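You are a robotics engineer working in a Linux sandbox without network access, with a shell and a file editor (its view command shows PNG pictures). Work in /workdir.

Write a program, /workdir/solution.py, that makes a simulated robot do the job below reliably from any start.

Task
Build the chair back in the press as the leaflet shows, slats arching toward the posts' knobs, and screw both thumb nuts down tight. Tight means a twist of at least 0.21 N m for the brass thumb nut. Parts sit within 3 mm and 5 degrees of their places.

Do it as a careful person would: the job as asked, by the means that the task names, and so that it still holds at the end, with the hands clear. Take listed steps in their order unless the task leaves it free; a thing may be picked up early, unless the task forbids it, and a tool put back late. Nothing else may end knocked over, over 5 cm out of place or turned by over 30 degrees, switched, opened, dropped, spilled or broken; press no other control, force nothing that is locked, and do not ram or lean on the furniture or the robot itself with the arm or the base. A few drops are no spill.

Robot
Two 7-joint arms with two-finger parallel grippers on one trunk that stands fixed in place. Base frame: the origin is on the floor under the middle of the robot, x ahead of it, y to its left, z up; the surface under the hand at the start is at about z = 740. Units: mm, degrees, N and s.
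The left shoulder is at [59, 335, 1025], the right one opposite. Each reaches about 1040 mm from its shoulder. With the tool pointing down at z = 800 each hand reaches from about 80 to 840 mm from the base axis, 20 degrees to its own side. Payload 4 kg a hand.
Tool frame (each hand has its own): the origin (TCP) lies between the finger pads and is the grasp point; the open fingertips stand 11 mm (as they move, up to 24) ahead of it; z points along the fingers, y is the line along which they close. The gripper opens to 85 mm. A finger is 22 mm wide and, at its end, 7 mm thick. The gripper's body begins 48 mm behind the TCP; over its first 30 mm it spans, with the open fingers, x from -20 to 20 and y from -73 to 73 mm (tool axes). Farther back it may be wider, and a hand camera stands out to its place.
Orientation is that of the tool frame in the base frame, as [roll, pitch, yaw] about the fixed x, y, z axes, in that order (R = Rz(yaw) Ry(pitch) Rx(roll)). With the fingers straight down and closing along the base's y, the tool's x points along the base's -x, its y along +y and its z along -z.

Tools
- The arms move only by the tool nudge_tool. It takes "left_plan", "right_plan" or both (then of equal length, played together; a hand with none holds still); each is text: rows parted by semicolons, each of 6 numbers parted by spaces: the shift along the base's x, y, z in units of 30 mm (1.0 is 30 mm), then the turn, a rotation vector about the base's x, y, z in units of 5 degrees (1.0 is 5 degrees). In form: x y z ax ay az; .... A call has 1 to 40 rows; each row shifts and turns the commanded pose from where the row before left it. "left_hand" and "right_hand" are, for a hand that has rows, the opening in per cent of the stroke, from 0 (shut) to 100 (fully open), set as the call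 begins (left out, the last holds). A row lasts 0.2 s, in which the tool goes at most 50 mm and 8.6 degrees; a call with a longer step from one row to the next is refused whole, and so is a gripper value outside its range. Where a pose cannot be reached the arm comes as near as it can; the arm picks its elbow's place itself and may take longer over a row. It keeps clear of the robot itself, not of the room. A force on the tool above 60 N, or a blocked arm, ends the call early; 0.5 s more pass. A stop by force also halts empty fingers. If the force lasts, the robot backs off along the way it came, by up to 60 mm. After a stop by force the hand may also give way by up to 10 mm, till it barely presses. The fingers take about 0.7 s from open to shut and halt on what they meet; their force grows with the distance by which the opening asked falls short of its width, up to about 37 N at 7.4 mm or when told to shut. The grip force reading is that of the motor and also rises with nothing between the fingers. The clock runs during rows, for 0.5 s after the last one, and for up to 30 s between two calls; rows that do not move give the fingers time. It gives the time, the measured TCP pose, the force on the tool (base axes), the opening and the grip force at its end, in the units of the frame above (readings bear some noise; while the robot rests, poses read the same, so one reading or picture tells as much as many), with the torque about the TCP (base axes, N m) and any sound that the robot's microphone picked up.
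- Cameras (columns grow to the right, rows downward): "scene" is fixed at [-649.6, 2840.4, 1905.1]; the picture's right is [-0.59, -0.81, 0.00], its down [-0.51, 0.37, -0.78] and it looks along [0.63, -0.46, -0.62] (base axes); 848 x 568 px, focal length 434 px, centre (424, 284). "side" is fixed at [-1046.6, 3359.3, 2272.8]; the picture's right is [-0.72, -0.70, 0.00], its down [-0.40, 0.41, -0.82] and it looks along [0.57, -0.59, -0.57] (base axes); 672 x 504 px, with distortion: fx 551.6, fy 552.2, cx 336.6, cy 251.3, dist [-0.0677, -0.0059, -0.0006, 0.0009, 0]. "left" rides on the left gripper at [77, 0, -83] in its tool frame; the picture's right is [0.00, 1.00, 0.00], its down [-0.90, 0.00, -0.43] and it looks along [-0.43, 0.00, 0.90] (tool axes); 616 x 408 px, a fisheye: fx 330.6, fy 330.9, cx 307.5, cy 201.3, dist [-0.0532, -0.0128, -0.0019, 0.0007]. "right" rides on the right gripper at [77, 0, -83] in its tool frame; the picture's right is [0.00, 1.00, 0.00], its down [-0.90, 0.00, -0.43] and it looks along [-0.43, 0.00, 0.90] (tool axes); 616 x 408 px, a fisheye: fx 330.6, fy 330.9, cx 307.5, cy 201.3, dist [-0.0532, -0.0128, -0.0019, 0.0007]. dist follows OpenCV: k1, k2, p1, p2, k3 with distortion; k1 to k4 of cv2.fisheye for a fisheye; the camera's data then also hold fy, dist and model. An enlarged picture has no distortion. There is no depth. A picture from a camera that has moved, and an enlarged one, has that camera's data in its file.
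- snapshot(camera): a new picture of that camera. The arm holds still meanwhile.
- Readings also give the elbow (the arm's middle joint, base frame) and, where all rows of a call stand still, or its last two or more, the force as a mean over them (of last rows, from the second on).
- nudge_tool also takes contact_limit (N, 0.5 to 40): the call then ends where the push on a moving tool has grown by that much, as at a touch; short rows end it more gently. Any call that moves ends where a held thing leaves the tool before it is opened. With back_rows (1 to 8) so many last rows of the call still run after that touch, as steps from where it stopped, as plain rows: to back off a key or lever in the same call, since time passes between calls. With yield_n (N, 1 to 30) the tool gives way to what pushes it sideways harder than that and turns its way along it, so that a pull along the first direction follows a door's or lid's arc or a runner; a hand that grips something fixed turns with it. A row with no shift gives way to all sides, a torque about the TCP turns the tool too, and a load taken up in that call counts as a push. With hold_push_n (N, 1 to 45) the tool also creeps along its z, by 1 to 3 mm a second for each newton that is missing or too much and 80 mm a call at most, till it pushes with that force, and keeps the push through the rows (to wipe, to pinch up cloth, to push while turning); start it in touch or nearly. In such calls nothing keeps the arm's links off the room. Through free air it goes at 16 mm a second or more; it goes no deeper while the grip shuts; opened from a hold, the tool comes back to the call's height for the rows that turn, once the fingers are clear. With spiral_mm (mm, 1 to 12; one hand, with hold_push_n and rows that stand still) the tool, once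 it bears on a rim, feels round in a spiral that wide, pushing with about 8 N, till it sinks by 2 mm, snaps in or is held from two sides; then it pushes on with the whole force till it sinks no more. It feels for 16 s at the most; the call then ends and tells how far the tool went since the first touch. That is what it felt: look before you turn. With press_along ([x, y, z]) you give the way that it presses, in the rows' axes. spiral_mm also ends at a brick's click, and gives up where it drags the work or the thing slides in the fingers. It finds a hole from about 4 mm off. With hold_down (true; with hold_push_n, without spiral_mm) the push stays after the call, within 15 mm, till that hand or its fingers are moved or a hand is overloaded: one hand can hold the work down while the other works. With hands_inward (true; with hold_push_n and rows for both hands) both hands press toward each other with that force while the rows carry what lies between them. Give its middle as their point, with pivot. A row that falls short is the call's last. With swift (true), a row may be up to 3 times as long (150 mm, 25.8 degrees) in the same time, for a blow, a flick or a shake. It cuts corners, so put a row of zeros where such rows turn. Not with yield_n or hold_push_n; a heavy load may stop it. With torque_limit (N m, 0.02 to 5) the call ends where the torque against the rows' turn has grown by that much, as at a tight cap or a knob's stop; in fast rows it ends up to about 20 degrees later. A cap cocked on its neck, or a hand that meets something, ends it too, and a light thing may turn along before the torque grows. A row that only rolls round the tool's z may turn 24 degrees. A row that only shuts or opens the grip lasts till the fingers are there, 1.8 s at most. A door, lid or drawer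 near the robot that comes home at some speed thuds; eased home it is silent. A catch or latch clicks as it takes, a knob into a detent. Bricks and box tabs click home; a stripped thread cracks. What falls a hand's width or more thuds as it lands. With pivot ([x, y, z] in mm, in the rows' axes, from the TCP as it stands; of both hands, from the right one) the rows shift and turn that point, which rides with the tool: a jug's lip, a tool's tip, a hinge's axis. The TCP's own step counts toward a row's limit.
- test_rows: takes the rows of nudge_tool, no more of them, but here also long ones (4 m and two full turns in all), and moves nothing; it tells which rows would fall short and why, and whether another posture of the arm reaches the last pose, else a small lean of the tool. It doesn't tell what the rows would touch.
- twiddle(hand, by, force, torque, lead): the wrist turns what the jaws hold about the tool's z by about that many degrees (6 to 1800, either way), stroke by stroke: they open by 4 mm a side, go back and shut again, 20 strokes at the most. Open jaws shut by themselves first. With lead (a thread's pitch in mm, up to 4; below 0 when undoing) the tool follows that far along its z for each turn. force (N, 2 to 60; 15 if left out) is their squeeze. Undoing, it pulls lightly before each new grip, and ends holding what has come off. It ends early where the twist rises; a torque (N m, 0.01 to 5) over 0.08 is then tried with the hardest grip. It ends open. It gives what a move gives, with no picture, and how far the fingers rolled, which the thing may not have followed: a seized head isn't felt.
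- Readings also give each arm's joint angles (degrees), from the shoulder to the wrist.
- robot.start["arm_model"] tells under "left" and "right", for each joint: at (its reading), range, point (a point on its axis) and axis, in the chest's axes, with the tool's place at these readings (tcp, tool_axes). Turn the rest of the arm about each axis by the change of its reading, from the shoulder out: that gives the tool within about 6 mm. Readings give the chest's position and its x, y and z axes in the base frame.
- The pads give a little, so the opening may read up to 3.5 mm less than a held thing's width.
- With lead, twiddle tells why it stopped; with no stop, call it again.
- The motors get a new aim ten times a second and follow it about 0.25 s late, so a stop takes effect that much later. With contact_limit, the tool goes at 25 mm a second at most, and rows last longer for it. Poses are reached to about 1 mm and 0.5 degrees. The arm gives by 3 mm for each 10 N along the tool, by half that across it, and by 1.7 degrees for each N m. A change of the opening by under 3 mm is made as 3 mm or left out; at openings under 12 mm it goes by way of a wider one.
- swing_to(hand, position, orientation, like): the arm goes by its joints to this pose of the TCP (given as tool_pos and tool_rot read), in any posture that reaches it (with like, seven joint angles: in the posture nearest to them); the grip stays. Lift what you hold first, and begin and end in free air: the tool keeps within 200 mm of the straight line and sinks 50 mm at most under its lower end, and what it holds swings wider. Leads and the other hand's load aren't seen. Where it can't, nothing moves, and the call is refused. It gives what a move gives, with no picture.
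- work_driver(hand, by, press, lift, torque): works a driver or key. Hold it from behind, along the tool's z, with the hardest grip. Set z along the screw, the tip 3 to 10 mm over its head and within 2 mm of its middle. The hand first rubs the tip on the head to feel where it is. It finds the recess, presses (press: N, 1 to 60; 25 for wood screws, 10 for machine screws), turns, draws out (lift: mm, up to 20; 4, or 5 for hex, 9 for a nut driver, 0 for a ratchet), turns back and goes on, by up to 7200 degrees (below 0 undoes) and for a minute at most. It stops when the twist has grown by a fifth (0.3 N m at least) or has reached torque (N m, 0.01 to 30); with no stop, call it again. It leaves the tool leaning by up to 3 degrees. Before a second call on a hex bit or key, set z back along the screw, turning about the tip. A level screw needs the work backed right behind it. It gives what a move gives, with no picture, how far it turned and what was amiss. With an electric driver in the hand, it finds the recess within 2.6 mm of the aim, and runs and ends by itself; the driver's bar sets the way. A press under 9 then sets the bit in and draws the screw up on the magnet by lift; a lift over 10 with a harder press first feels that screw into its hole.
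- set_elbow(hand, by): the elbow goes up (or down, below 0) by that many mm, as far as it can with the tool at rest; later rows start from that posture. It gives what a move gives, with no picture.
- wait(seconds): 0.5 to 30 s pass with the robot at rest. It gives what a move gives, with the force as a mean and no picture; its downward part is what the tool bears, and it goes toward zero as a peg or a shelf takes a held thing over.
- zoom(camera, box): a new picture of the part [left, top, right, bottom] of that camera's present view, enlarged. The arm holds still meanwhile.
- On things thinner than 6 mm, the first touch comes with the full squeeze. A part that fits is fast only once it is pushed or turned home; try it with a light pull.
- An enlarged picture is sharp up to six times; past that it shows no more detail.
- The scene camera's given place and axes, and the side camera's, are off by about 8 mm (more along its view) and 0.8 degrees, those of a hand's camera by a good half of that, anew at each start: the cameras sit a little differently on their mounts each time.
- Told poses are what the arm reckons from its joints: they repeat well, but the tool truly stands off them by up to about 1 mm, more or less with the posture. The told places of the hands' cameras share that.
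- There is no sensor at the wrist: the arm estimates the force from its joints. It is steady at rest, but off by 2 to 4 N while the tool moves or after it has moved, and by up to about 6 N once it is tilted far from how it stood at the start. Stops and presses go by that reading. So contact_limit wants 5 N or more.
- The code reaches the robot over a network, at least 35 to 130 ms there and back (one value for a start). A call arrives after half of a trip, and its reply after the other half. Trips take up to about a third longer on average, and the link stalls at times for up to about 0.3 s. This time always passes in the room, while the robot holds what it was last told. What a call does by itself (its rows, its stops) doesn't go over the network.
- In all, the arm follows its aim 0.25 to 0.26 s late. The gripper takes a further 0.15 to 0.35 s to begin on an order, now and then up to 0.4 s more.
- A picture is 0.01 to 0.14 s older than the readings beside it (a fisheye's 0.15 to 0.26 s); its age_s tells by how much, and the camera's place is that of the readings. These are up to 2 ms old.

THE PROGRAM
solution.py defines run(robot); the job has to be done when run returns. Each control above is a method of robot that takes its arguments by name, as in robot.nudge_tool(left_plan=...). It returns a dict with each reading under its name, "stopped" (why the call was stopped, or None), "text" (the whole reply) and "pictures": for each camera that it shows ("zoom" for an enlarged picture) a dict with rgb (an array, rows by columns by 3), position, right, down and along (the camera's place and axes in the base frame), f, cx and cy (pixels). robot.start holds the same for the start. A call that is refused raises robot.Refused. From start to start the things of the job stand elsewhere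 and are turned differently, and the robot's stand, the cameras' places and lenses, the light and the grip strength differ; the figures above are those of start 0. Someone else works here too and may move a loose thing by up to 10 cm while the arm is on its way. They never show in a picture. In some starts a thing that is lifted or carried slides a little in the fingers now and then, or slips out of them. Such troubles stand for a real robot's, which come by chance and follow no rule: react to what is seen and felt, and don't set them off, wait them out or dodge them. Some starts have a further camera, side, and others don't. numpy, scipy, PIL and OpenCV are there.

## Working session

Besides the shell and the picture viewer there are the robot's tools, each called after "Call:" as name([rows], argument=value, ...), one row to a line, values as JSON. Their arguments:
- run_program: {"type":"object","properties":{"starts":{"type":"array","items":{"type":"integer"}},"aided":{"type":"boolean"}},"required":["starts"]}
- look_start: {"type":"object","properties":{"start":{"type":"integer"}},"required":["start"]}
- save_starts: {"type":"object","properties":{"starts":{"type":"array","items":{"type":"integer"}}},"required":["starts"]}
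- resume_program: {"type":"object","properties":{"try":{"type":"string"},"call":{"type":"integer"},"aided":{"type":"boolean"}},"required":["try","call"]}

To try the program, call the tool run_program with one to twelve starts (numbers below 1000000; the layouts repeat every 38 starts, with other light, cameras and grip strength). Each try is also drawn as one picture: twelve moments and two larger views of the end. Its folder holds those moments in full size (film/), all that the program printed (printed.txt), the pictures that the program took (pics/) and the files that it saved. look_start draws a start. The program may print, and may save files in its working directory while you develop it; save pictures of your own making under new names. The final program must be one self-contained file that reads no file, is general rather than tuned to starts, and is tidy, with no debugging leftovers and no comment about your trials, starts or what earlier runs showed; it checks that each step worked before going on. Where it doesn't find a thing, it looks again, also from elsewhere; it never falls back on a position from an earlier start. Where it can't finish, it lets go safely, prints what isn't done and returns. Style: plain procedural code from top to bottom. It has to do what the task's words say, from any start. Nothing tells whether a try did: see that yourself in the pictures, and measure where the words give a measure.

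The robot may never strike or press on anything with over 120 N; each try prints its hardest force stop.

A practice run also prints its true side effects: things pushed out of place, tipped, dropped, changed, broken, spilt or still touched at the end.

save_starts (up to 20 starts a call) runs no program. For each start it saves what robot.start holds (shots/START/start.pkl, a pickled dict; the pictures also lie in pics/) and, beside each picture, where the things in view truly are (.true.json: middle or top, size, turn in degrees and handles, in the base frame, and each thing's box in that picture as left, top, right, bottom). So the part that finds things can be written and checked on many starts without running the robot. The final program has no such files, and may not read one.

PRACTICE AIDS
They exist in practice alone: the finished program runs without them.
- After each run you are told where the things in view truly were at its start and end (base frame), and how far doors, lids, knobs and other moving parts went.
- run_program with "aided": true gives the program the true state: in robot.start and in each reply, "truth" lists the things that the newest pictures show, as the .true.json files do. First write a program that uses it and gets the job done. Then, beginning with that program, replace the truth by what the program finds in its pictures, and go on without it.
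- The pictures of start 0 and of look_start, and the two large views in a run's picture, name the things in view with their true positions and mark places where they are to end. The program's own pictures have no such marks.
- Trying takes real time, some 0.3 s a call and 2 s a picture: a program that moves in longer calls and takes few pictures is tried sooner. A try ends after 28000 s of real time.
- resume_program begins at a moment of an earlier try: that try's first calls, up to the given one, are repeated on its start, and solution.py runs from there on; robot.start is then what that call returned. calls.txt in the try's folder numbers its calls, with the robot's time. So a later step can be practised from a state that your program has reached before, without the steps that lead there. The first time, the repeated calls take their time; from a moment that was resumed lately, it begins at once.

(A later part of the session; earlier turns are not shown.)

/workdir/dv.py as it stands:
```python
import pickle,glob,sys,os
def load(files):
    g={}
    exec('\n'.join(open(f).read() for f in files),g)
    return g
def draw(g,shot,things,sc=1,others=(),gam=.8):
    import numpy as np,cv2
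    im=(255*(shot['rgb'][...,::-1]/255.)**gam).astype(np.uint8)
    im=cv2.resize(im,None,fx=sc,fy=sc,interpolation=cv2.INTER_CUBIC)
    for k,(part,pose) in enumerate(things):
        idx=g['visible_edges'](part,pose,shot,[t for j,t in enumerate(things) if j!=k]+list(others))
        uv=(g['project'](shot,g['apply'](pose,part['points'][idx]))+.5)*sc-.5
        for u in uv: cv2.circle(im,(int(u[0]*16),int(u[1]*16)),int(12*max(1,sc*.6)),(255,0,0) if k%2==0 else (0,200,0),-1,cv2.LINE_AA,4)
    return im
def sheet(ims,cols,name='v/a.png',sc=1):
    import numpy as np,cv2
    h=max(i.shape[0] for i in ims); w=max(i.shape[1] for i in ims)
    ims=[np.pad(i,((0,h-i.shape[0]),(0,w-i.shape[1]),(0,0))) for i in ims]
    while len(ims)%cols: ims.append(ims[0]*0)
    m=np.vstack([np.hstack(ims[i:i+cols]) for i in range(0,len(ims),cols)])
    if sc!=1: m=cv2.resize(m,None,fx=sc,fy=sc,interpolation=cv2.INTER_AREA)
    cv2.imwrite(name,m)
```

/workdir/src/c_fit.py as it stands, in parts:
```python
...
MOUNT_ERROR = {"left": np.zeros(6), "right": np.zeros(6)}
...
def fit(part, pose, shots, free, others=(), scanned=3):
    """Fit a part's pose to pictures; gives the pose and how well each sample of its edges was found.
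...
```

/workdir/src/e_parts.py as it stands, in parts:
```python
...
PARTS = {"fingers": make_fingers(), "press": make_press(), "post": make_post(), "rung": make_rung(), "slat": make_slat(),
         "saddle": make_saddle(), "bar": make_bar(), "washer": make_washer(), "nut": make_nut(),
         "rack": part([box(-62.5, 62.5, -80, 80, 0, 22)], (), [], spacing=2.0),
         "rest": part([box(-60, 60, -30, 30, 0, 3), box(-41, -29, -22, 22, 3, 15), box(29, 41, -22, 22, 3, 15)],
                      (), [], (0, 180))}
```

Call:
run_program(starts=[1,5,8,21,23,26], aided=true)

```text
start 1: the program ran to its end; ended at 17 s after 19 calls; force stops 0; side effects: none; picture: runs/026_start1/film.png
truly, at the start (base frame, mm): ash chair post middle [561.0, -47.0, 754.0], turned -90.0 degrees; ash chair post middle [624.0, -101.0, 754.0], turned -91.0 degrees; short oak rung middle [617.0, 385.0, 818.0], turned -105.0 degrees; short oak rung middle [670.0, 371.0, 818.0], turned -105.0 degrees; short oak rung middle [723.0, 356.0, 818.0], turned -105.0 degrees; arched cherry slat middle [598.0, 316.0, 818.0], turned -105.0 degrees; arched cherry slat middle [651.0, 301.0, 818.0], turned -105.0 degrees; arched cherry slat middle [705.0, 287.0, 818.0], turned -105.0 degrees; walnut saddle block middle [542.0, -288.0, 752.0], turned -94.0 degrees; walnut saddle block middle [527.0, -366.0, 752.0], turned -126.0 degrees; press bar middle [691.0, -89.0, 750.0], turned -91.0 degrees; steel washer middle [785.0, -344.0, 756.0], turned -103.0 degrees; steel washer middle [769.0, -412.0, 756.0], turned -103.0 degrees; brass thumb nut middle [633.0, -411.0, 747.0], turned -8.0 degrees; brass thumb nut middle [503.0, -145.0, 747.0], turned -143.0 degrees
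truly, at the end (base frame, mm): ash chair post middle [561.0, -47.0, 754.0], turned -90.0 degrees; ash chair post middle [624.0, -101.0, 754.0], turned -91.0 degrees; short oak rung middle [617.0, 385.0, 818.0], turned -105.0 degrees; short oak rung middle [670.0, 371.0, 818.0], turned -105.0 degrees; short oak rung middle [723.0, 356.0, 818.0], turned -105.0 degrees; arched cherry slat middle [598.0, 316.0, 818.0], turned -105.0 degrees; arched cherry slat middle [651.0, 301.0, 818.0], turned -105.0 degrees; arched cherry slat middle [705.0, 287.0, 818.0], turned -105.0 degrees; walnut saddle block middle [542.0, -288.0, 752.0], turned -94.0 degrees; walnut saddle block middle [527.0, -366.0, 752.0], turned -126.0 degrees; press bar middle [691.0, -89.0, 750.0], turned -91.0 degrees; steel washer middle [785.0, -344.0, 756.0], turned -103.0 degrees; steel washer middle [769.0, -412.0, 756.0], turned -103.0 degrees; brass thumb nut middle [633.0, -411.0, 747.0], turned -8.0 degrees; brass thumb nut middle [503.0, -145.0, 747.0], turned -143.0 degrees; parts block middle [662.0, 339.0, 751.0], turned -105.0 degrees
right [-0.52413498  2.15336185  0.88051185  0.          0.          0.        ] 0.5813354194699017
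left [ 0.92491568  2.8016505  -8.64985039  0.          0.          0.        ] 0.6143429208541091
0.6229263544082642 0.5051299929618835 [805.  -37.5 740.    0.    0.    0. ]
view right 1.7685687750182786 0.05661916732788086
   #5 4s swing r [526.4, -248.4, 1155.1] [173.7, 0.1, 131.9] F [-0.2, 0.1, -0.2] T [0.04, 0.16, 0.03] w 85.2 J [-22, 25, -53, 63, 19, 94, 107] dq 0.3  
   #6 5s nudge r [526.1, -248.1, 1155.2] [173.7, 0.1, 131.9] F [-0.2, 0.2, 0.0] T [0.04, 0.14, 0.04] w 85.2 J [-22, 25, -53, 63, 19, 93, 107]   
view left 0.9637152363520389 0.06100034713745117
   #8 6s swing l [537.6, 151.2, 1134.8] [-177.2, 12.6, 176.7] F [-0.4, -0.6, 0.1] T [0.05, -0.04, 0.08] w 85.2 J [-5, 22, -43, 69, 19, 81, 148] dq 0.6  
   #9 7s nudge l [537.3, 151.3, 1135.0] [-177.2, 12.8, 176.8] F [-0.2, -0.4, 0.2] T [0.0, -0.01, 0.07] w 85.2 J [-5, 22, -43, 69, 19, 81, 148]   
view right 1.317035656696377 0.06349349021911621
   #11 10s swing r [721.5, -292.2, 994.0] [173.4, 9.3, 163.2] F [0.5, -0.6, -0.1] T [0.25, 0.24, 0.09] w 85.2 J [-13, 49, -41, 50, 29, 77, 146] dq 0.4  
   #12 11s nudge r [721.4, -291.9, 993.7] [173.4, 9.3, 163.2] F [0.4, -0.5, -0.2] T [0.24, 0.23, 0.08] w 85.2 J [-13, 49, -41, 51, 29, 76, 146]   
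view left 0.9599883844882571 0.07177519798278809
   #14 13s swing l [736.6, 255.0, 1005.2] [-168.5, 23.1, -173.6] F [-0.9, -0.3, 0.2] T [0.16, -0.11, 0.01] w 85.2 J [-22, 46, -55, 67, 40, 57, 147] dq 0.7  
   #15 14s nudge l [736.5, 255.1, 1005.1] [-168.5, 23.2, -173.7] F [-0.3, -0.5, 0.1] T [0.18, -0.04, 0.03] w 85.2 J [-22, 46, -55, 67, 40, 57, 147]   
view right 1.5708276819926636 0.06096935272216797
   #17 16s swing r [730.9, -168.6, 1142.0] [175.1, 20.7, 178.4] F [0.8, 0.2, -2.3] T [0.01, 0.16, 0.16] w 85.2 J [1, 46, -51, 31, 43, 90, 153] dq 2.7  
   #18 17s nudge r [731.0, -168.8, 1142.2] [175.1, 20.7, 178.4] F [0.6, -0.2, -2.3] T [0.07, 0.15, 0.17] w 85.2 J [1, 46, -51, 31, 43, 89, 153]   
real 15.913970470428467 clock 16.8 t0 6924.919277429581

start 5: the program ran to its end; ended at 17 s after 19 calls; force stops 0; side effects: none; picture: runs/026_start5/film.png
truly, at the start (base frame, mm): ash chair post middle [468.0, -48.0, 754.0], turned -91.0 degrees; ash chair post middle [528.0, -47.0, 754.0], turned -90.0 degrees; short oak rung middle [628.0, 336.0, 818.0], turned -88.0 degrees; short oak rung middle [683.0, 338.0, 818.0], turned -88.0 degrees; short oak rung middle [738.0, 339.0, 818.0], turned -88.0 degrees; arched cherry slat middle [630.0, 264.0, 818.0], turned -88.0 degrees; arched cherry slat middle [685.0, 266.0, 818.0], turned -88.0 degrees; arched cherry slat middle [740.0, 267.0, 818.0], turned -88.0 degrees; walnut saddle block middle [542.0, -360.0, 752.0], turned 77.0 degrees; walnut saddle block middle [466.0, -348.0, 752.0], turned 120.0 degrees; press bar middle [573.0, -42.0, 750.0], turned -90.0 degrees; steel washer middle [665.0, -384.0, 756.0], turned -73.0 degrees; steel washer middle [685.0, -451.0, 756.0],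 turned -73.0 degrees; brass thumb nut middle [640.0, -6.0, 747.0], turned -25.0 degrees; brass thumb nut middle [777.0, -457.0, 747.0], turned -102.0 degrees; walnut hand knob middle [458.0, 530.0, 748.0], turned -90.0 degrees
truly, at the end (base frame, mm): ash chair post middle [468.0, -48.0, 754.0], turned -91.0 degrees; ash chair post middle [528.0, -47.0, 754.0], turned -90.0 degrees; short oak rung middle [628.0, 336.0, 818.0], turned -88.0 degrees; short oak rung middle [683.0, 338.0, 818.0], turned -88.0 degrees; short oak rung middle [738.0, 339.0, 818.0], turned -88.0 degrees; arched cherry slat middle [630.0, 264.0, 818.0], turned -88.0 degrees; arched cherry slat middle [685.0, 266.0, 818.0], turned -88.0 degrees; arched cherry slat middle [740.0, 267.0, 818.0], turned -88.0 degrees; walnut saddle block middle [542.0, -360.0, 752.0], turned 77.0 degrees; walnut saddle block middle [466.0, -348.0, 752.0], turned 120.0 degrees; press bar middle [573.0, -42.0, 750.0], turned -90.0 degrees; steel washer middle [665.0, -384.0, 756.0], turned -73.0 degrees; steel washer middle [685.0, -451.0, 756.0], turned -73.0 degrees; brass thumb nut middle [640.0, -6.0, 747.0], turned -25.0 degrees; brass thumb nut middle [777.0, -457.0, 747.0], turned -102.0 degrees; parts block middle [684.0, 305.0, 751.0], turned -88.0 degrees
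right [-1.95239035  4.63487913 -0.53514289  0.          0.          0.        ] 0.6270912441048536
left [ 0.19631909  4.22898669 -3.48107752  0.          0.          0.        ] 0.7156871975938495
0.5098597407341003 0.490402489900589 [712.5 -37.5 740.    0.    0.   -1. ]
view right 1.1803954276519544 0.05699944496154785
   #5 4s swing r [485.0, -268.2, 1153.9] [169.4, -8.2, 131.3] F [1.8, 1.5, -0.9] T [-0.26, 0.13, 0.03] w 85.3 J [6, 13, 10, 73, -15, 92, 133] dq 1.0  head pan, tilt: [-5.8, 50.2]
   #6 4s nudge r [485.0, -268.2, 1154.0] [169.4, -8.1, 131.4] F [1.6, 1.8, -1.1] T [-0.31, 0.1, 0.02] w 85.3 J [6, 13, 10, 73, -15, 91, 133]   head pan, tilt: [-5.8, 50.2]
view left 1.8001372261066884 0.06393837928771973
   #8 7s swing l [445.1, 222.6, 1120.5] [-170.8, -6.8, 136.6] F [-0.6, 3.7, -0.5] T [-0.45, 0.03, 0.15] w 85.3 J [-4, 21, -25, 69, 3, 100, -157] dq 1.7  head pan, tilt: [-5.8, 50.2]
   #9 8s nudge l [445.0, 223.0, 1120.6] [-170.7, -6.7, 136.7] F [-0.6, 3.7, -0.4] T [-0.43, 0.02, 0.15] w 85.3 J [-4, 21, -25, 69, 3, 100, -157]   head pan, tilt: [-5.8, 50.2]
view right 1.042228081912617 0.06586384773254395
   #11 10s swing r [648.7, -306.6, 974.5] [170.5, -0.3, 156.9] F [0.3, -0.2, 0.2] T [0.05, -0.18, 0.18] w 85.3 J [-9, 39, -13, 63, 0, 73, 155] dq 0.3  head pan, tilt: [-5.8, 50.2]
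   #12 11s nudge r [648.6, -306.6, 974.3] [170.5, -0.3, 156.9] F [-0.1, 0.1, -0.2] T [-0.02, -0.22, 0.15] w 85.3 J [-9, 39, -13, 64, 0, 73, 155]   head pan, tilt: [-5.8, 50.2]
view left 0.8223104754514146 0.06672382354736328
   #14 13s swing l [610.1, 172.0, 972.9] [-176.1, 3.7, 116.4] F [1.4, 2.2, 0.0] T [-0.38, 0.28, 0.1] w 85.3 J [0, 42, -26, 62, 12, 79, -139] dq 2.9  head pan, tilt: [-5.8, 50.2]
   #15 14s nudge l [609.1, 172.3, 972.7] [-176.1, 3.7, 116.5] F [0.9, 1.4, -0.6] T [-0.18, 0.18, 0.07] w 85.3 J [0, 42, -26, 62, 12, 78, -139]   head pan, tilt: [-5.8, 50.2]
view right 1.1553191472259796 0.05747222900390625
   #17 16s swing r [665.3, -133.3, 1124.5] [170.8, 12.4, 174.4] F [0.6, 1.9, 0.7] T [-0.1, 0.0, 0.03] w 85.3 J [5, 38, -27, 42, 15, 86, 150] dq 0.5  head pan, tilt: [-5.8, 50.2]
   #18 17s nudge r [665.5, -133.8, 1124.1] [170.7, 12.3, 174.3] F [0.4, 2.1, 0.8] T [-0.13, -0.02, 0.02] w 85.3 J [5, 38, -27, 42, 15, 86, 150]   head pan, tilt: [-5.8, 50.2]
real 20.07010817527771 clock 16.9 t0 6898.354323387146

start 8: the program ran to its end; ended at 16 s after 19 calls; force stops 0; side effects: none; picture: runs/026_start8/film.png
truly, at the start (base frame, mm): ash chair post middle [370.0, -21.0, 754.0], turned -88.0 degrees; ash chair post middle [440.0, -75.0, 754.0], turned -89.0 degrees; short oak rung middle [453.0, 297.0, 818.0], turned -60.0 degrees; short oak rung middle [501.0, 325.0, 818.0], turned -60.0 degrees; short oak rung middle [548.0, 352.0, 818.0], turned -60.0 degrees; arched cherry slat middle [489.0, 235.0, 818.0], turned -60.0 degrees; arched cherry slat middle [536.0, 262.0, 818.0], turned -60.0 degrees; arched cherry slat middle [584.0, 289.0, 818.0], turned -60.0 degrees; walnut saddle block middle [411.0, -406.0,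 752.0], turned 55.0 degrees; walnut saddle block middle [757.0, -498.0, 752.0], turned -99.0 degrees; press bar middle [509.0, -116.0, 750.0], turned -86.0 degrees; steel washer middle [545.0, -419.0, 756.0], turned -88.0 degrees; steel washer middle [547.0, -489.0, 756.0], turned -88.0 degrees; brass thumb nut middle [337.0, -326.0, 747.0], turned -27.0 degrees; brass thumb nut middle [382.0, -484.0, 747.0], turned -21.0 degrees; parts block middle [517.0, 296.0, 751.0], turned -60.0 degrees
truly, at the end (base frame, mm): ash chair post middle [370.0, -21.0, 754.0], turned -88.0 degrees; ash chair post middle [440.0, -75.0, 754.0], turned -89.0 degrees; short oak rung middle [453.0, 297.0, 818.0], turned -60.0 degrees; short oak rung middle [501.0, 325.0, 818.0], turned -60.0 degrees; short oak rung middle [548.0, 352.0, 818.0], turned -60.0 degrees; arched cherry slat middle [489.0, 235.0, 818.0], turned -60.0 degrees; arched cherry slat middle [536.0, 262.0, 818.0], turned -60.0 degrees; arched cherry slat middle [584.0, 289.0, 818.0], turned -60.0 degrees; walnut saddle block middle [411.0, -406.0, 752.0], turned 55.0 degrees; walnut saddle block middle [757.0, -498.0, 752.0], turned -99.0 degrees; press bar middle [509.0, -116.0, 750.0], turned -86.0 degrees; steel washer middle [545.0, -419.0, 756.0], turned -88.0 degrees; steel washer middle [547.0, -489.0, 756.0], turned -88.0 degrees; brass thumb nut middle [337.0, -326.0, 747.0], turned -27.0 degrees; brass thumb nut middle [382.0, -484.0, 747.0], turned -21.0 degrees; parts block middle [517.0, 296.0, 751.0], turned -60.0 degrees
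right [ 3.73547022 -2.12211677 -5.42056428  0.          0.          0.        ] 0.6360615927534059
left [ 3.50879784 -4.54270641 -3.46798917  0.          0.          0.        ] 0.7361080415811876
0.7443118095397949 0.44300377368927 [605. -90. 740.   0.   0.   0.]
view right 1.4154644760039177 0.05847573280334473
   #5 4s swing r [408.8, -296.6, 1173.6] [172.0, -6.8, 133.3] F [0.8, 1.4, 0.5] T [-0.18, 0.17, -0.07] w 85.3 J [-21, 5, -19, 79, -8, 95, 133] dq 0.6  
   #6 4s nudge r [408.6, -296.4, 1173.6] [172.1, -6.8, 133.4] F [0.9, 1.2, 0.4] T [-0.17, 0.19, -0.05] w 85.3 J [-21, 5, -19, 79, -8, 95, 133]   
view left 0.8738141056824298 0.0585019588470459
   #8 6s swing l [385.8, 84.4, 1182.6] [-172.6, 5.9, 174.7] F [-0.9, 0.9, 0.3] T [-0.04, 0.01, -0.09] w 85.3 J [13, 8, -24, 74, 0, 89, 147] dq 1.2  
   #9 7s nudge l [386.2, 84.6, 1182.1] [-172.6, 5.8, 174.8] F [-1.1, 0.7, 0.5] T [-0.02, -0.02, -0.09] w 85.3 J [13, 8, -24, 74, 0, 89, 147]   
view right 1.069664601255385 0.07557559013366699
   #11 9s swing r [502.4, -351.8, 963.2] [167.8, -21.4, 144.0] F [0.1, -1.0, 1.8] T [0.26, -0.11, -0.06] w 85.3 J [-28, 34, -21, 81, -8, 79, 153] dq 0.9  
   #12 10s nudge r [502.4, -351.6, 963.5] [167.9, -21.3, 143.9] F [0.2, -1.0, 1.9] T [0.26, -0.1, -0.05] w 85.3 J [-28, 34, -21, 81, -8, 79, 153]   
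view left 0.8595520291937533 0.06984162330627441
   #14 12s swing l [531.3, 205.8, 952.8] [-166.1, -11.6, -153.2] F [-0.6, 1.1, -0.2] T [-0.04, -0.09, 0.03] w 85.3 J [-2, 30, -9, 86, -14, 66, 152] dq 1.2  
   #15 12s nudge l [530.8, 205.1, 953.1] [-166.2, -11.4, -153.2] F [-2.2, 0.3, 0.5] T [0.04, -0.21, 0.05] w 85.3 J [-2, 30, -9, 86, -14, 66, 152]   
view right 0.9519939117079276 0.05989336967468262
   #17 15s swing r [596.2, -173.6, 1136.7] [173.4, 8.6, 177.3] F [1.2, 0.1, -0.7] T [0.17, 0.13, -0.13] w 85.3 J [-5, 31, -41, 54, 19, 89, 150] dq 0.3  
   #18 16s nudge r [596.2, -173.9, 1136.6] [173.3, 8.6, 177.3] F [1.4, 0.0, -0.6] T [0.18, 0.16, -0.11] w 85.3 J [-5, 31, -41, 54, 19, 89, 150]   
real 21.143584489822388 clock 15.6 t0 6898.811850070953

start 21: the program ran to its end; ended at 18 s after 19 calls; force stops 0; side effects: none; picture: runs/026_start21/film.png
truly, at the start (base frame, mm): ash chair post middle [449.0, 257.0, 754.0], turned 83.0 degrees; ash chair post middle [530.0, -8.0, 754.0], turned -89.0 degrees; short oak rung middle [654.0, 440.0, 818.0], turned -122.0 degrees; short oak rung middle [701.0, 411.0, 818.0], turned -122.0 degrees; short oak rung middle [747.0, 382.0, 818.0], turned -122.0 degrees; arched cherry slat middle [616.0, 379.0, 818.0], turned -122.0 degrees; arched cherry slat middle [663.0, 350.0, 818.0], turned -122.0 degrees; arched cherry slat middle [709.0, 321.0, 818.0], turned -122.0 degrees; walnut saddle block middle [776.0, -261.0, 752.0], turned 29.0 degrees; walnut saddle block middle [514.0, -389.0, 752.0], turned 1.0 degrees; press bar middle [605.0, -23.0, 750.0], turned -96.0 degrees; steel washer middle [658.0, -325.0, 756.0], turned -90.0 degrees; steel washer middle [658.0, -395.0, 756.0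], turned -90.0 degrees; brass thumb nut middle [588.0, -396.0, 747.0], turned -1.0 degrees; brass thumb nut middle [503.0, -314.0, 747.0], turned 58.0 degrees
truly, at the end (base frame, mm): ash chair post middle [449.0, 257.0, 754.0], turned 83.0 degrees; ash chair post middle [530.0, -8.0, 754.0], turned -89.0 degrees; short oak rung middle [654.0, 440.0, 818.0], turned -122.0 degrees; short oak rung middle [701.0, 411.0, 818.0], turned -122.0 degrees; short oak rung middle [747.0, 382.0, 818.0], turned -122.0 degrees; arched cherry slat middle [616.0, 379.0, 818.0], turned -122.0 degrees; arched cherry slat middle [663.0, 350.0, 818.0], turned -122.0 degrees; arched cherry slat middle [709.0, 321.0, 818.0], turned -122.0 degrees; walnut saddle block middle [776.0, -261.0, 752.0], turned 29.0 degrees; walnut saddle block middle [514.0, -389.0, 752.0], turned 1.0 degrees; press bar middle [605.0, -23.0, 750.0], turned -96.0 degrees; steel washer middle [658.0, -325.0, 756.0], turned -90.0 degrees; steel washer middle [658.0, -395.0, 756.0], turned -90.0 degrees; brass thumb nut middle [588.0, -396.0, 747.0], turned -1.0 degrees; brass thumb nut middle [503.0, -314.0, 747.0], turned 58.0 degrees; parts block middle [683.0, 383.0, 751.0], turned -122.0 degrees
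right [ 0.02239445  3.07806174 -0.13582503  0.          0.          0.        ] 0.7142928526904084
left [-2.29907317 -1.00884778  2.11780608  0.          0.          0.        ] 0.609375664193141
0.5564295053482056 0.4399511218070984 [707.5   2.5 740.    0.    0.    0. ]
view right 1.2012469500132377 0.05759406089782715
   #5 3s swing r [532.9, -210.4, 1188.1] [165.0, -7.2, 130.0] F [-0.3, 1.5, -1.4] T [-0.32, 0.02, -0.14] w 85.3 J [-8, 19, -22, 60, -6, 91, 116] dq 1.0  
   #6 4s nudge r [532.8, -210.1, 1188.0] [165.0, -7.2, 130.1] F [-0.2, 1.7, -1.3] T [-0.35, 0.02, -0.12] w 85.3 J [-8, 19, -22, 60, -6, 91, 116]   
view left 1.360936317132527 0.056740522384643555
   #8 7s swing l [440.9, 210.5, 1132.7] [170.2, -35.8, 29.3] F [-1.7, 0.9, -0.3] T [-0.19, -0.35, -0.25] w 85.3 J [44, -7, 4, 108, 34, 58, -78] dq 3.0  
   #9 8s nudge l [441.3, 211.2, 1132.9] [170.1, -35.7, 29.5] F [-1.8, 1.1, -0.2] T [-0.19, -0.32, -0.33] w 85.3 J [43, -7, 4, 108, 34, 58, -78]   
view right 1.1618964739307083 0.0647892951965332
   #11 10s swing r [604.1, -248.1, 949.1] [170.6, -13.4, 138.5] F [0.2, 1.6, 0.2] T [-0.44, 0.02, 0.0] w 85.3 J [2, 39, 5, 70, -19, 75, 145] dq 0.8  
   #12 11s nudge r [604.1, -248.6, 949.2] [170.6, -13.3, 138.5] F [0.3, 1.9, -0.6] T [-0.44, 0.03, 0.01] w 85.3 J [2, 39, 5, 70, -19, 75, 145]   
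view left 1.2105771477315588 0.07098793983459473
   #14 14s swing l [580.8, 216.9, 990.9] [155.1, 3.4, 85.7] F [-1.2, 1.0, 0.0] T [-0.18, -0.27, -0.08] w 85.3 J [2, 18, -12, 101, 8, 35, -106] dq 1.1  
   #15 14s nudge l [580.8, 216.9, 990.9] [155.0, 3.3, 85.6] F [-1.2, 1.0, -0.1] T [-0.18, -0.29, -0.09] w 85.3 J [2, 18, -12, 101, 8, 35, -106]   
view right 1.3360465920569176 0.06806445121765137
   #17 17s swing r [655.4, -103.6, 1135.0] [167.0, 11.8, 174.4] F [1.9, 0.8, -1.3] T [-0.27, 0.51, -0.03] w 85.3 J [8, 37, -24, 42, 9, 85, 150] dq 0.3  
   #18 18s nudge r [655.4, -103.9, 1134.7] [167.0, 11.7, 174.3] F [1.9, 0.8, -1.2] T [-0.27, 0.51, -0.02] w 85.3 J [8, 37, -24, 42, 9, 85, 150]   
real 16.60217523574829 clock 17.5 t0 6924.5981612205505

start 23: the program ran to its end; ended at 16 s after 19 calls; force stops 0; side effects: none; picture: runs/026_start23/film.png
truly, at the start (base frame, mm): ash chair post middle [497.0, -13.0, 754.0], turned -89.0 degrees; ash chair post middle [581.0, -29.0, 754.0], turned -98.0 degrees; short oak rung middle [590.0, 340.0, 818.0], turned -112.0 degrees; short oak rung middle [641.0, 319.0, 818.0], turned -112.0 degrees; short oak rung middle [692.0, 298.0, 818.0], turned -112.0 degrees; arched cherry slat middle [563.0, 273.0, 818.0], turned -112.0 degrees; arched cherry slat middle [614.0, 252.0, 818.0], turned -112.0 degrees; arched cherry slat middle [664.0, 231.0, 818.0], turned -112.0 degrees; walnut saddle block middle [619.0, -515.0, 752.0], turned -15.0 degrees; walnut saddle block middle [526.0, -442.0, 752.0], turned -112.0 degrees; press bar middle [669.0, -117.0, 750.0], turned -92.0 degrees; steel washer middle [773.0, -432.0, 756.0], turned -114.0 degrees; steel washer middle [744.0, -496.0, 756.0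], turned -114.0 degrees; brass thumb nut middle [562.0, -503.0, 747.0], turned 115.0 degrees; brass thumb nut middle [578.0, -367.0, 747.0], turned 17.0 degrees; parts block middle [628.0, 288.0, 751.0], turned -112.0 degrees
truly, at the end (base frame, mm): ash chair post middle [497.0, -13.0, 754.0], turned -89.0 degrees; ash chair post middle [581.0, -29.0, 754.0], turned -98.0 degrees; short oak rung middle [590.0, 340.0, 818.0], turned -112.0 degrees; short oak rung middle [641.0, 319.0, 818.0], turned -112.0 degrees; short oak rung middle [692.0, 298.0, 818.0], turned -112.0 degrees; arched cherry slat middle [563.0, 273.0, 818.0], turned -112.0 degrees; arched cherry slat middle [614.0, 252.0, 818.0], turned -112.0 degrees; arched cherry slat middle [664.0, 231.0, 818.0], turned -112.0 degrees; walnut saddle block middle [619.0, -515.0, 752.0], turned -15.0 degrees; walnut saddle block middle [526.0, -442.0, 752.0], turned -112.0 degrees; press bar middle [669.0, -117.0, 750.0], turned -92.0 degrees; steel washer middle [773.0, -432.0, 756.0], turned -114.0 degrees; steel washer middle [744.0, -496.0, 756.0], turned -114.0 degrees; brass thumb nut middle [562.0, -503.0, 747.0], turned 115.0 degrees; brass thumb nut middle [578.0, -367.0, 747.0], turned 17.0 degrees; parts block middle [628.0, 288.0, 751.0], turned -112.0 degrees
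right [-0.01624004 -0.03358459  3.85947736  0.          0.          0.        ] 0.5718863700128054
left [-1.29594793 -0.09601386  0.8904186   0.          0.          0.        ] 0.7776281374548546
0.5825874209403992 0.4757041335105896 [ 750.  -102.5  740.     0.     0.     0. ]
view right 1.570933698132416 0.059688568115234375
   #5 3s swing r [488.7, -283.4, 1170.3] [171.5, 1.2, 131.7] F [-1.1, 0.2, 0.3] T [0.08, -0.12, -0.02] w 85.2 J [-38, 20, -63, 70, 16, 91, 111] dq 0.4  
   #6 4s nudge r [488.5, -283.4, 1170.2] [171.6, 1.2, 131.8] F [-0.9, 0.1, 0.0] T [0.1, -0.08, -0.04] w 85.2 J [-38, 20, -63, 70, 16, 91, 111]   
view left 1.2142739645878617 0.05450272560119629
   #8 6s swing l [498.0, 87.9, 1187.0] [-170.0, 5.6, 167.9] F [-0.2, 1.6, -1.1] T [-0.12, -0.01, 0.05] w 85.2 J [2, 25, -39, 54, 9, 95, 155] dq 1.7  
   #9 7s nudge l [498.0, 88.0, 1187.0] [-170.0, 5.7, 168.0] F [-0.5, 1.8, -1.4] T [-0.14, -0.07, 0.07] w 85.2 J [2, 25, -39, 54, 9, 95, 155]   
view right 1.4011877884196369 0.07030892372131348
   #11 9s swing r [637.2, -359.8, 990.1] [168.9, -5.4, 157.6] F [-2.4, -0.2, -0.2] T [0.15, -0.23, -0.14] w 85.2 J [-27, 48, -45, 56, 19, 85, 149] dq 1.1  
   #12 10s nudge r [637.1, -359.9, 990.6] [168.9, -5.3, 157.5] F [-2.3, -0.4, -0.1] T [0.2, -0.22, -0.16] w 85.2 J [-27, 48, -45, 56, 19, 85, 149]   
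view left 0.8220299732737859 0.06966090202331543
   #14 12s swing l [685.2, 202.5, 948.7] [-167.3, -0.7, -160.2] F [-0.5, 0.7, -0.7] T [-0.15, -0.08, 0.11] w 85.2 J [-6, 48, -28, 55, 10, 72, 144] dq 1.0  
   #15 13s nudge l [685.1, 202.3, 949.2] [-167.3, -0.6, -160.2] F [-0.9, 0.4, 0.3] T [-0.05, -0.12, 0.11] w 85.2 J [-6, 48, -28, 55, 10, 72, 144]   
view right 1.2796380306852913 0.05925774574279785
   #17 15s swing r [713.3, -181.5, 1127.1] [175.3, 15.1, 179.5] F [-0.5, 0.3, -1.0] T [0.0, -0.07, -0.02] w 85.2 J [0, 48, -52, 29, 41, 95, 155] dq 2.6  
   #18 16s nudge r [713.1, -181.7, 1127.1] [175.2, 15.1, 179.5] F [-0.7, 0.6, -0.6] T [0.01, -0.06, -0.03] w 85.2 J [0, 48, -53, 29, 41, 95, 155]   
real 18.706347465515137 clock 16.1 t0 6897.631049156189

start 26: the program ran to its end; ended at 16 s after 19 calls; force stops 0; side effects: none; picture: runs/026_start26/film.png
truly, at the start (base frame, mm): ash chair post middle [478.0, 70.0, 754.0], turned -88.0 degrees; ash chair post middle [565.0, -39.0, 754.0], turned -90.0 degrees; short oak rung middle [458.0, 399.0, 818.0], turned -78.0 degrees; short oak rung middle [511.0, 411.0, 818.0], turned -78.0 degrees; short oak rung middle [565.0, 423.0, 818.0], turned -78.0 degrees; arched cherry slat middle [473.0, 329.0, 818.0], turned -78.0 degrees; arched cherry slat middle [527.0, 340.0, 818.0], turned -78.0 degrees; arched cherry slat middle [580.0, 352.0, 818.0], turned -78.0 degrees; walnut saddle block middle [509.0, -259.0, 752.0], turned 171.0 degrees; walnut saddle block middle [460.0, -345.0, 752.0], turned -21.0 degrees; press bar middle [638.0, -14.0, 750.0], turned -91.0 degrees; steel washer middle [629.0, -334.0, 756.0], turned -96.0 degrees; steel washer middle [621.0, -403.0, 756.0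], turned -96.0 degrees; brass thumb nut middle [457.0, -191.0, 747.0], turned 111.0 degrees; brass thumb nut middle [505.0, -412.0, 747.0], turned 2.0 degrees
truly, at the end (base frame, mm): ash chair post middle [478.0, 70.0, 754.0], turned -88.0 degrees; ash chair post middle [565.0, -39.0, 754.0], turned -90.0 degrees; short oak rung middle [458.0, 399.0, 818.0], turned -78.0 degrees; short oak rung middle [511.0, 411.0, 818.0], turned -78.0 degrees; short oak rung middle [565.0, 423.0, 818.0], turned -78.0 degrees; arched cherry slat middle [473.0, 329.0, 818.0], turned -78.0 degrees; arched cherry slat middle [527.0, 340.0, 818.0], turned -78.0 degrees; arched cherry slat middle [580.0, 352.0, 818.0], turned -78.0 degrees; walnut saddle block middle [509.0, -259.0, 752.0], turned 171.0 degrees; walnut saddle block middle [460.0, -345.0, 752.0], turned -21.0 degrees; press bar middle [638.0, -14.0, 750.0], turned -91.0 degrees; steel washer middle [629.0, -334.0, 756.0], turned -96.0 degrees; steel washer middle [621.0, -403.0, 756.0], turned -96.0 degrees; brass thumb nut middle [457.0, -191.0, 747.0], turned 111.0 degrees; brass thumb nut middle [505.0, -412.0, 747.0], turned 2.0 degrees; parts block middle [518.0, 379.0, 751.0], turned -78.0 degrees
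right [-2.81499165  1.75701677 -5.3628401   0.          0.          0.        ] 0.6598648130731098
left [0.32432793 1.99861566 8.33760449 0.         0.         0.        ] 0.635005516601932
0.6607799530029297 0.4502149820327759 [705.  10. 740.   0.   0.  -1.]
view right 1.1566101215650648 0.0597684383392334
   #5 3s swing r [539.5, -183.4, 1183.0] [164.3, -9.3, 135.5] F [-0.1, 0.1, -1.0] T [-0.08, -0.13, -0.14] w 85.0 J [15, 20, 15, 58, -22, 95, 129] dq 1.3  
   #6 4s nudge r [539.1, -183.3, 1183.1] [164.3, -9.3, 135.5] F [-0.1, 0.2, -1.1] T [-0.08, -0.12, -0.13] w 85.0 J [15, 20, 15, 58, -22, 95, 129]   
view left 0.9785607199980237 0.05492687225341797
   #8 6s swing l [455.6, 256.0, 1156.8] [-173.2, -6.8, -142.9] F [-1.4, 0.3, -1.9] T [-0.3, -0.33, 0.14] w 85.0 J [7, 12, 6, 73, -11, 95, 140] dq 2.5  
   #9 7s nudge l [455.4, 255.7, 1156.8] [-173.2, -6.7, -143.0] F [-1.9, -0.1, -1.6] T [-0.26, -0.41, 0.15] w 85.0 J [8, 12, 6, 73, -10, 95, 139]   
view right 1.0642220519260748 0.0652768611907959
   #11 9s swing r [614.0, -241.8, 959.0] [171.0, -21.4, 150.9] F [-1.5, -0.5, -0.7] T [0.01, -0.12, 0.02] w 85.0 J [-4, 49, -8, 50, -12, 93, 147] dq 1.5  
   #12 10s nudge r [613.2, -240.9, 959.1] [171.1, -21.3, 150.9] F [-1.4, -0.5, -0.6] T [0.03, -0.16, -0.02] w 85.0 J [-4, 49, -8, 51, -12, 93, 147]   
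view left 1.0937050519912401 0.07358741760253906
   #14 12s swing l [627.5, 299.2, 962.6] [-168.2, -12.3, -153.5] F [0.0, 0.4, 0.2] T [0.14, -0.16, 0.14] w 85.0 J [-14, 45, -20, 57, -1, 83, 151] dq 1.4  
   #15 13s nudge l [627.2, 299.0, 962.6] [-168.2, -12.3, -153.5] F [0.0, 0.1, 0.5] T [0.18, -0.17, 0.14] w 85.0 J [-14, 45, -20, 58, -1, 83, 151]   
view right 1.0974890487543265 0.058296918869018555
   #17 15s swing r [670.7, -118.3, 1144.3] [164.1, 7.3, 170.5] F [0.4, -0.1, -0.5] T [-0.03, -0.08, 0.0] w 85.0 J [12, 41, -4, 30, -8, 94, 154] dq 2.1  
   #18 16s nudge r [670.7, -118.5, 1144.7] [164.0, 7.3, 170.4] F [0.1, 0.4, -0.3] T [-0.06, -0.16, -0.04] w 85.0 J [12, 41, -4, 30, -8, 94, 154]   
real 21.31948471069336 clock 15.9 t0 6898.872660160065
```

```bash
cd /workdir; for d in runs/02[6-9]* runs/03*; do echo $d; grep -v '#' $d/printed.txt; done
```

```text
runs/026_start1
right [-0.52413498  2.15336185  0.88051185  0.          0.          0.        ] 0.5813354194699017
left [ 0.92491568  2.8016505  -8.64985039  0.          0.          0.        ] 0.6143429208541091
0.6229263544082642 0.5051299929618835 [805.  -37.5 740.    0.    0.    0. ]
view right 1.7685687750182786 0.05661916732788086
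view left 0.9637152363520389 0.06100034713745117
view right 1.317035656696377 0.06349349021911621
view left 0.9599883844882571 0.07177519798278809
view right 1.5708276819926636 0.06096935272216797
real 15.913970470428467 clock 16.8 t0 6924.919277429581
runs/026_start21
right [ 0.02239445  3.07806174 -0.13582503  0.          0.          0.        ] 0.7142928526904084
left [-2.29907317 -1.00884778  2.11780608  0.          0.          0.        ] 0.609375664193141
0.5564295053482056 0.4399511218070984 [707.5   2.5 740.    0.    0.    0. ]
view right 1.2012469500132377 0.05759406089782715
view left 1.360936317132527 0.056740522384643555
view right 1.1618964739307083 0.0647892951965332
view left 1.2105771477315588 0.07098793983459473
view right 1.3360465920569176 0.06806445121765137
real 16.60217523574829 clock 17.5 t0 6924.5981612205505
runs/026_start23
right [-0.01624004 -0.03358459  3.85947736  0.          0.          0.        ] 0.5718863700128054
left [-1.29594793 -0.09601386  0.8904186   0.          0.          0.        ] 0.7776281374548546
0.5825874209403992 0.4757041335105896 [ 750.  -102.5  740.     0.     0.     0. ]
view right 1.570933698132416 0.059688568115234375
view left 1.2142739645878617 0.05450272560119629
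view right 1.4011877884196369 0.07030892372131348
view left 0.8220299732737859 0.06966090202331543
view right 1.2796380306852913 0.05925774574279785
real 18.706347465515137 clock 16.1 t0 6897.631049156189
runs/026_start26
right [-2.81499165  1.75701677 -5.3628401   0.          0.          0.        ] 0.6598648130731098
left [0.32432793 1.99861566 8.33760449 0.         0.         0.        ] 0.635005516601932
0.6607799530029297 0.4502149820327759 [705.  10. 740.   0.   0.  -1.]
view right 1.1566101215650648 0.0597684383392334
view left 0.9785607199980237 0.05492687225341797
view right 1.0642220519260748 0.0652768611907959
view left 1.0937050519912401 0.07358741760253906
view right 1.0974890487543265 0.058296918869018555
real 21.31948471069336 clock 15.9 t0 6898.872660160065
runs/026_start5
right [-1.95239035  4.63487913 -0.53514289  0.          0.          0.        ] 0.6270912441048536
left [ 0.19631909  4.22898669 -3.48107752  0.          0.          0.        ] 0.7156871975938495
0.5098597407341003 0.490402489900589 [712.5 -37.5 740.    0.    0.   -1. ]
view right 1.1803954276519544 0.05699944496154785
view left 1.8001372261066884 0.06393837928771973
view right 1.042228081912617 0.06586384773254395
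view left 0.8223104754514146 0.06672382354736328
view right 1.1553191472259796 0.05747222900390625
real 20.07010817527771 clock 16.9 t0 6898.354323387146
runs/026_start8
right [ 3.73547022 -2.12211677 -5.42056428  0.          0.          0.        ] 0.6360615927534059
left [ 3.50879784 -4.54270641 -3.46798917  0.          0.          0.        ] 0.7361080415811876
0.7443118095397949 0.44300377368927 [605. -90. 740.   0.   0.   0.]
view right 1.4154644760039177 0.05847573280334473
view left 0.8738141056824298 0.0585019588470459
view right 1.069664601255385 0.07557559013366699
view left 0.8595520291937533 0.06984162330627441
view right 0.9519939117079276 0.05989336967468262
real 21.143584489822388 clock 15.6 t0 6898.811850070953
runs/03*grep: runs/03*/printed.txt: No such file or directory
```

```bash
cd /workdir && cat >> dv.py <<'E'
def env():
    return load(sorted(f for f in glob.glob('src/*.py') if 'z_log' not in f)+['devtruth.py'])
def retone(s):
    import numpy as np,cv2
    return dict(s,tone=np.log(cv2.GaussianBlur(s["rgb"].astype(np.float32), (0, 0), 0.6) + 25.0))
E
cat > tmp1.py <<'E'
from dv import *
g=env(); globals().update(g)
ims=[]
for i in (5,21,26):
    S=[retone(s) for s in pickle.load(open(f'runs/026_start{i}/shots.pkl','rb'))]
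    for h in ('right',):
        Z=[s for s in S if s['hand']==h and s['tag']=='finger']; axes=Z[0]['told'][:3,:3].T; MOUNT_ERROR[h][:]=0
        pose,f=fit(PARTS['fingers'],Z[0]['tool'],Z,[np.r_[r*a,0,0,0] for r,a in zip((9,9,13),np.eye(3))]); print(f.mean())
        ims+=[draw(g,s,[(PARTS['fingers'],pose)],gam=.6) for s in Z]
sheet(ims,3)
E
python3 tmp1.py
```

```text
0.621303758625874
0.7515979190632409
0.6776892895020391
```

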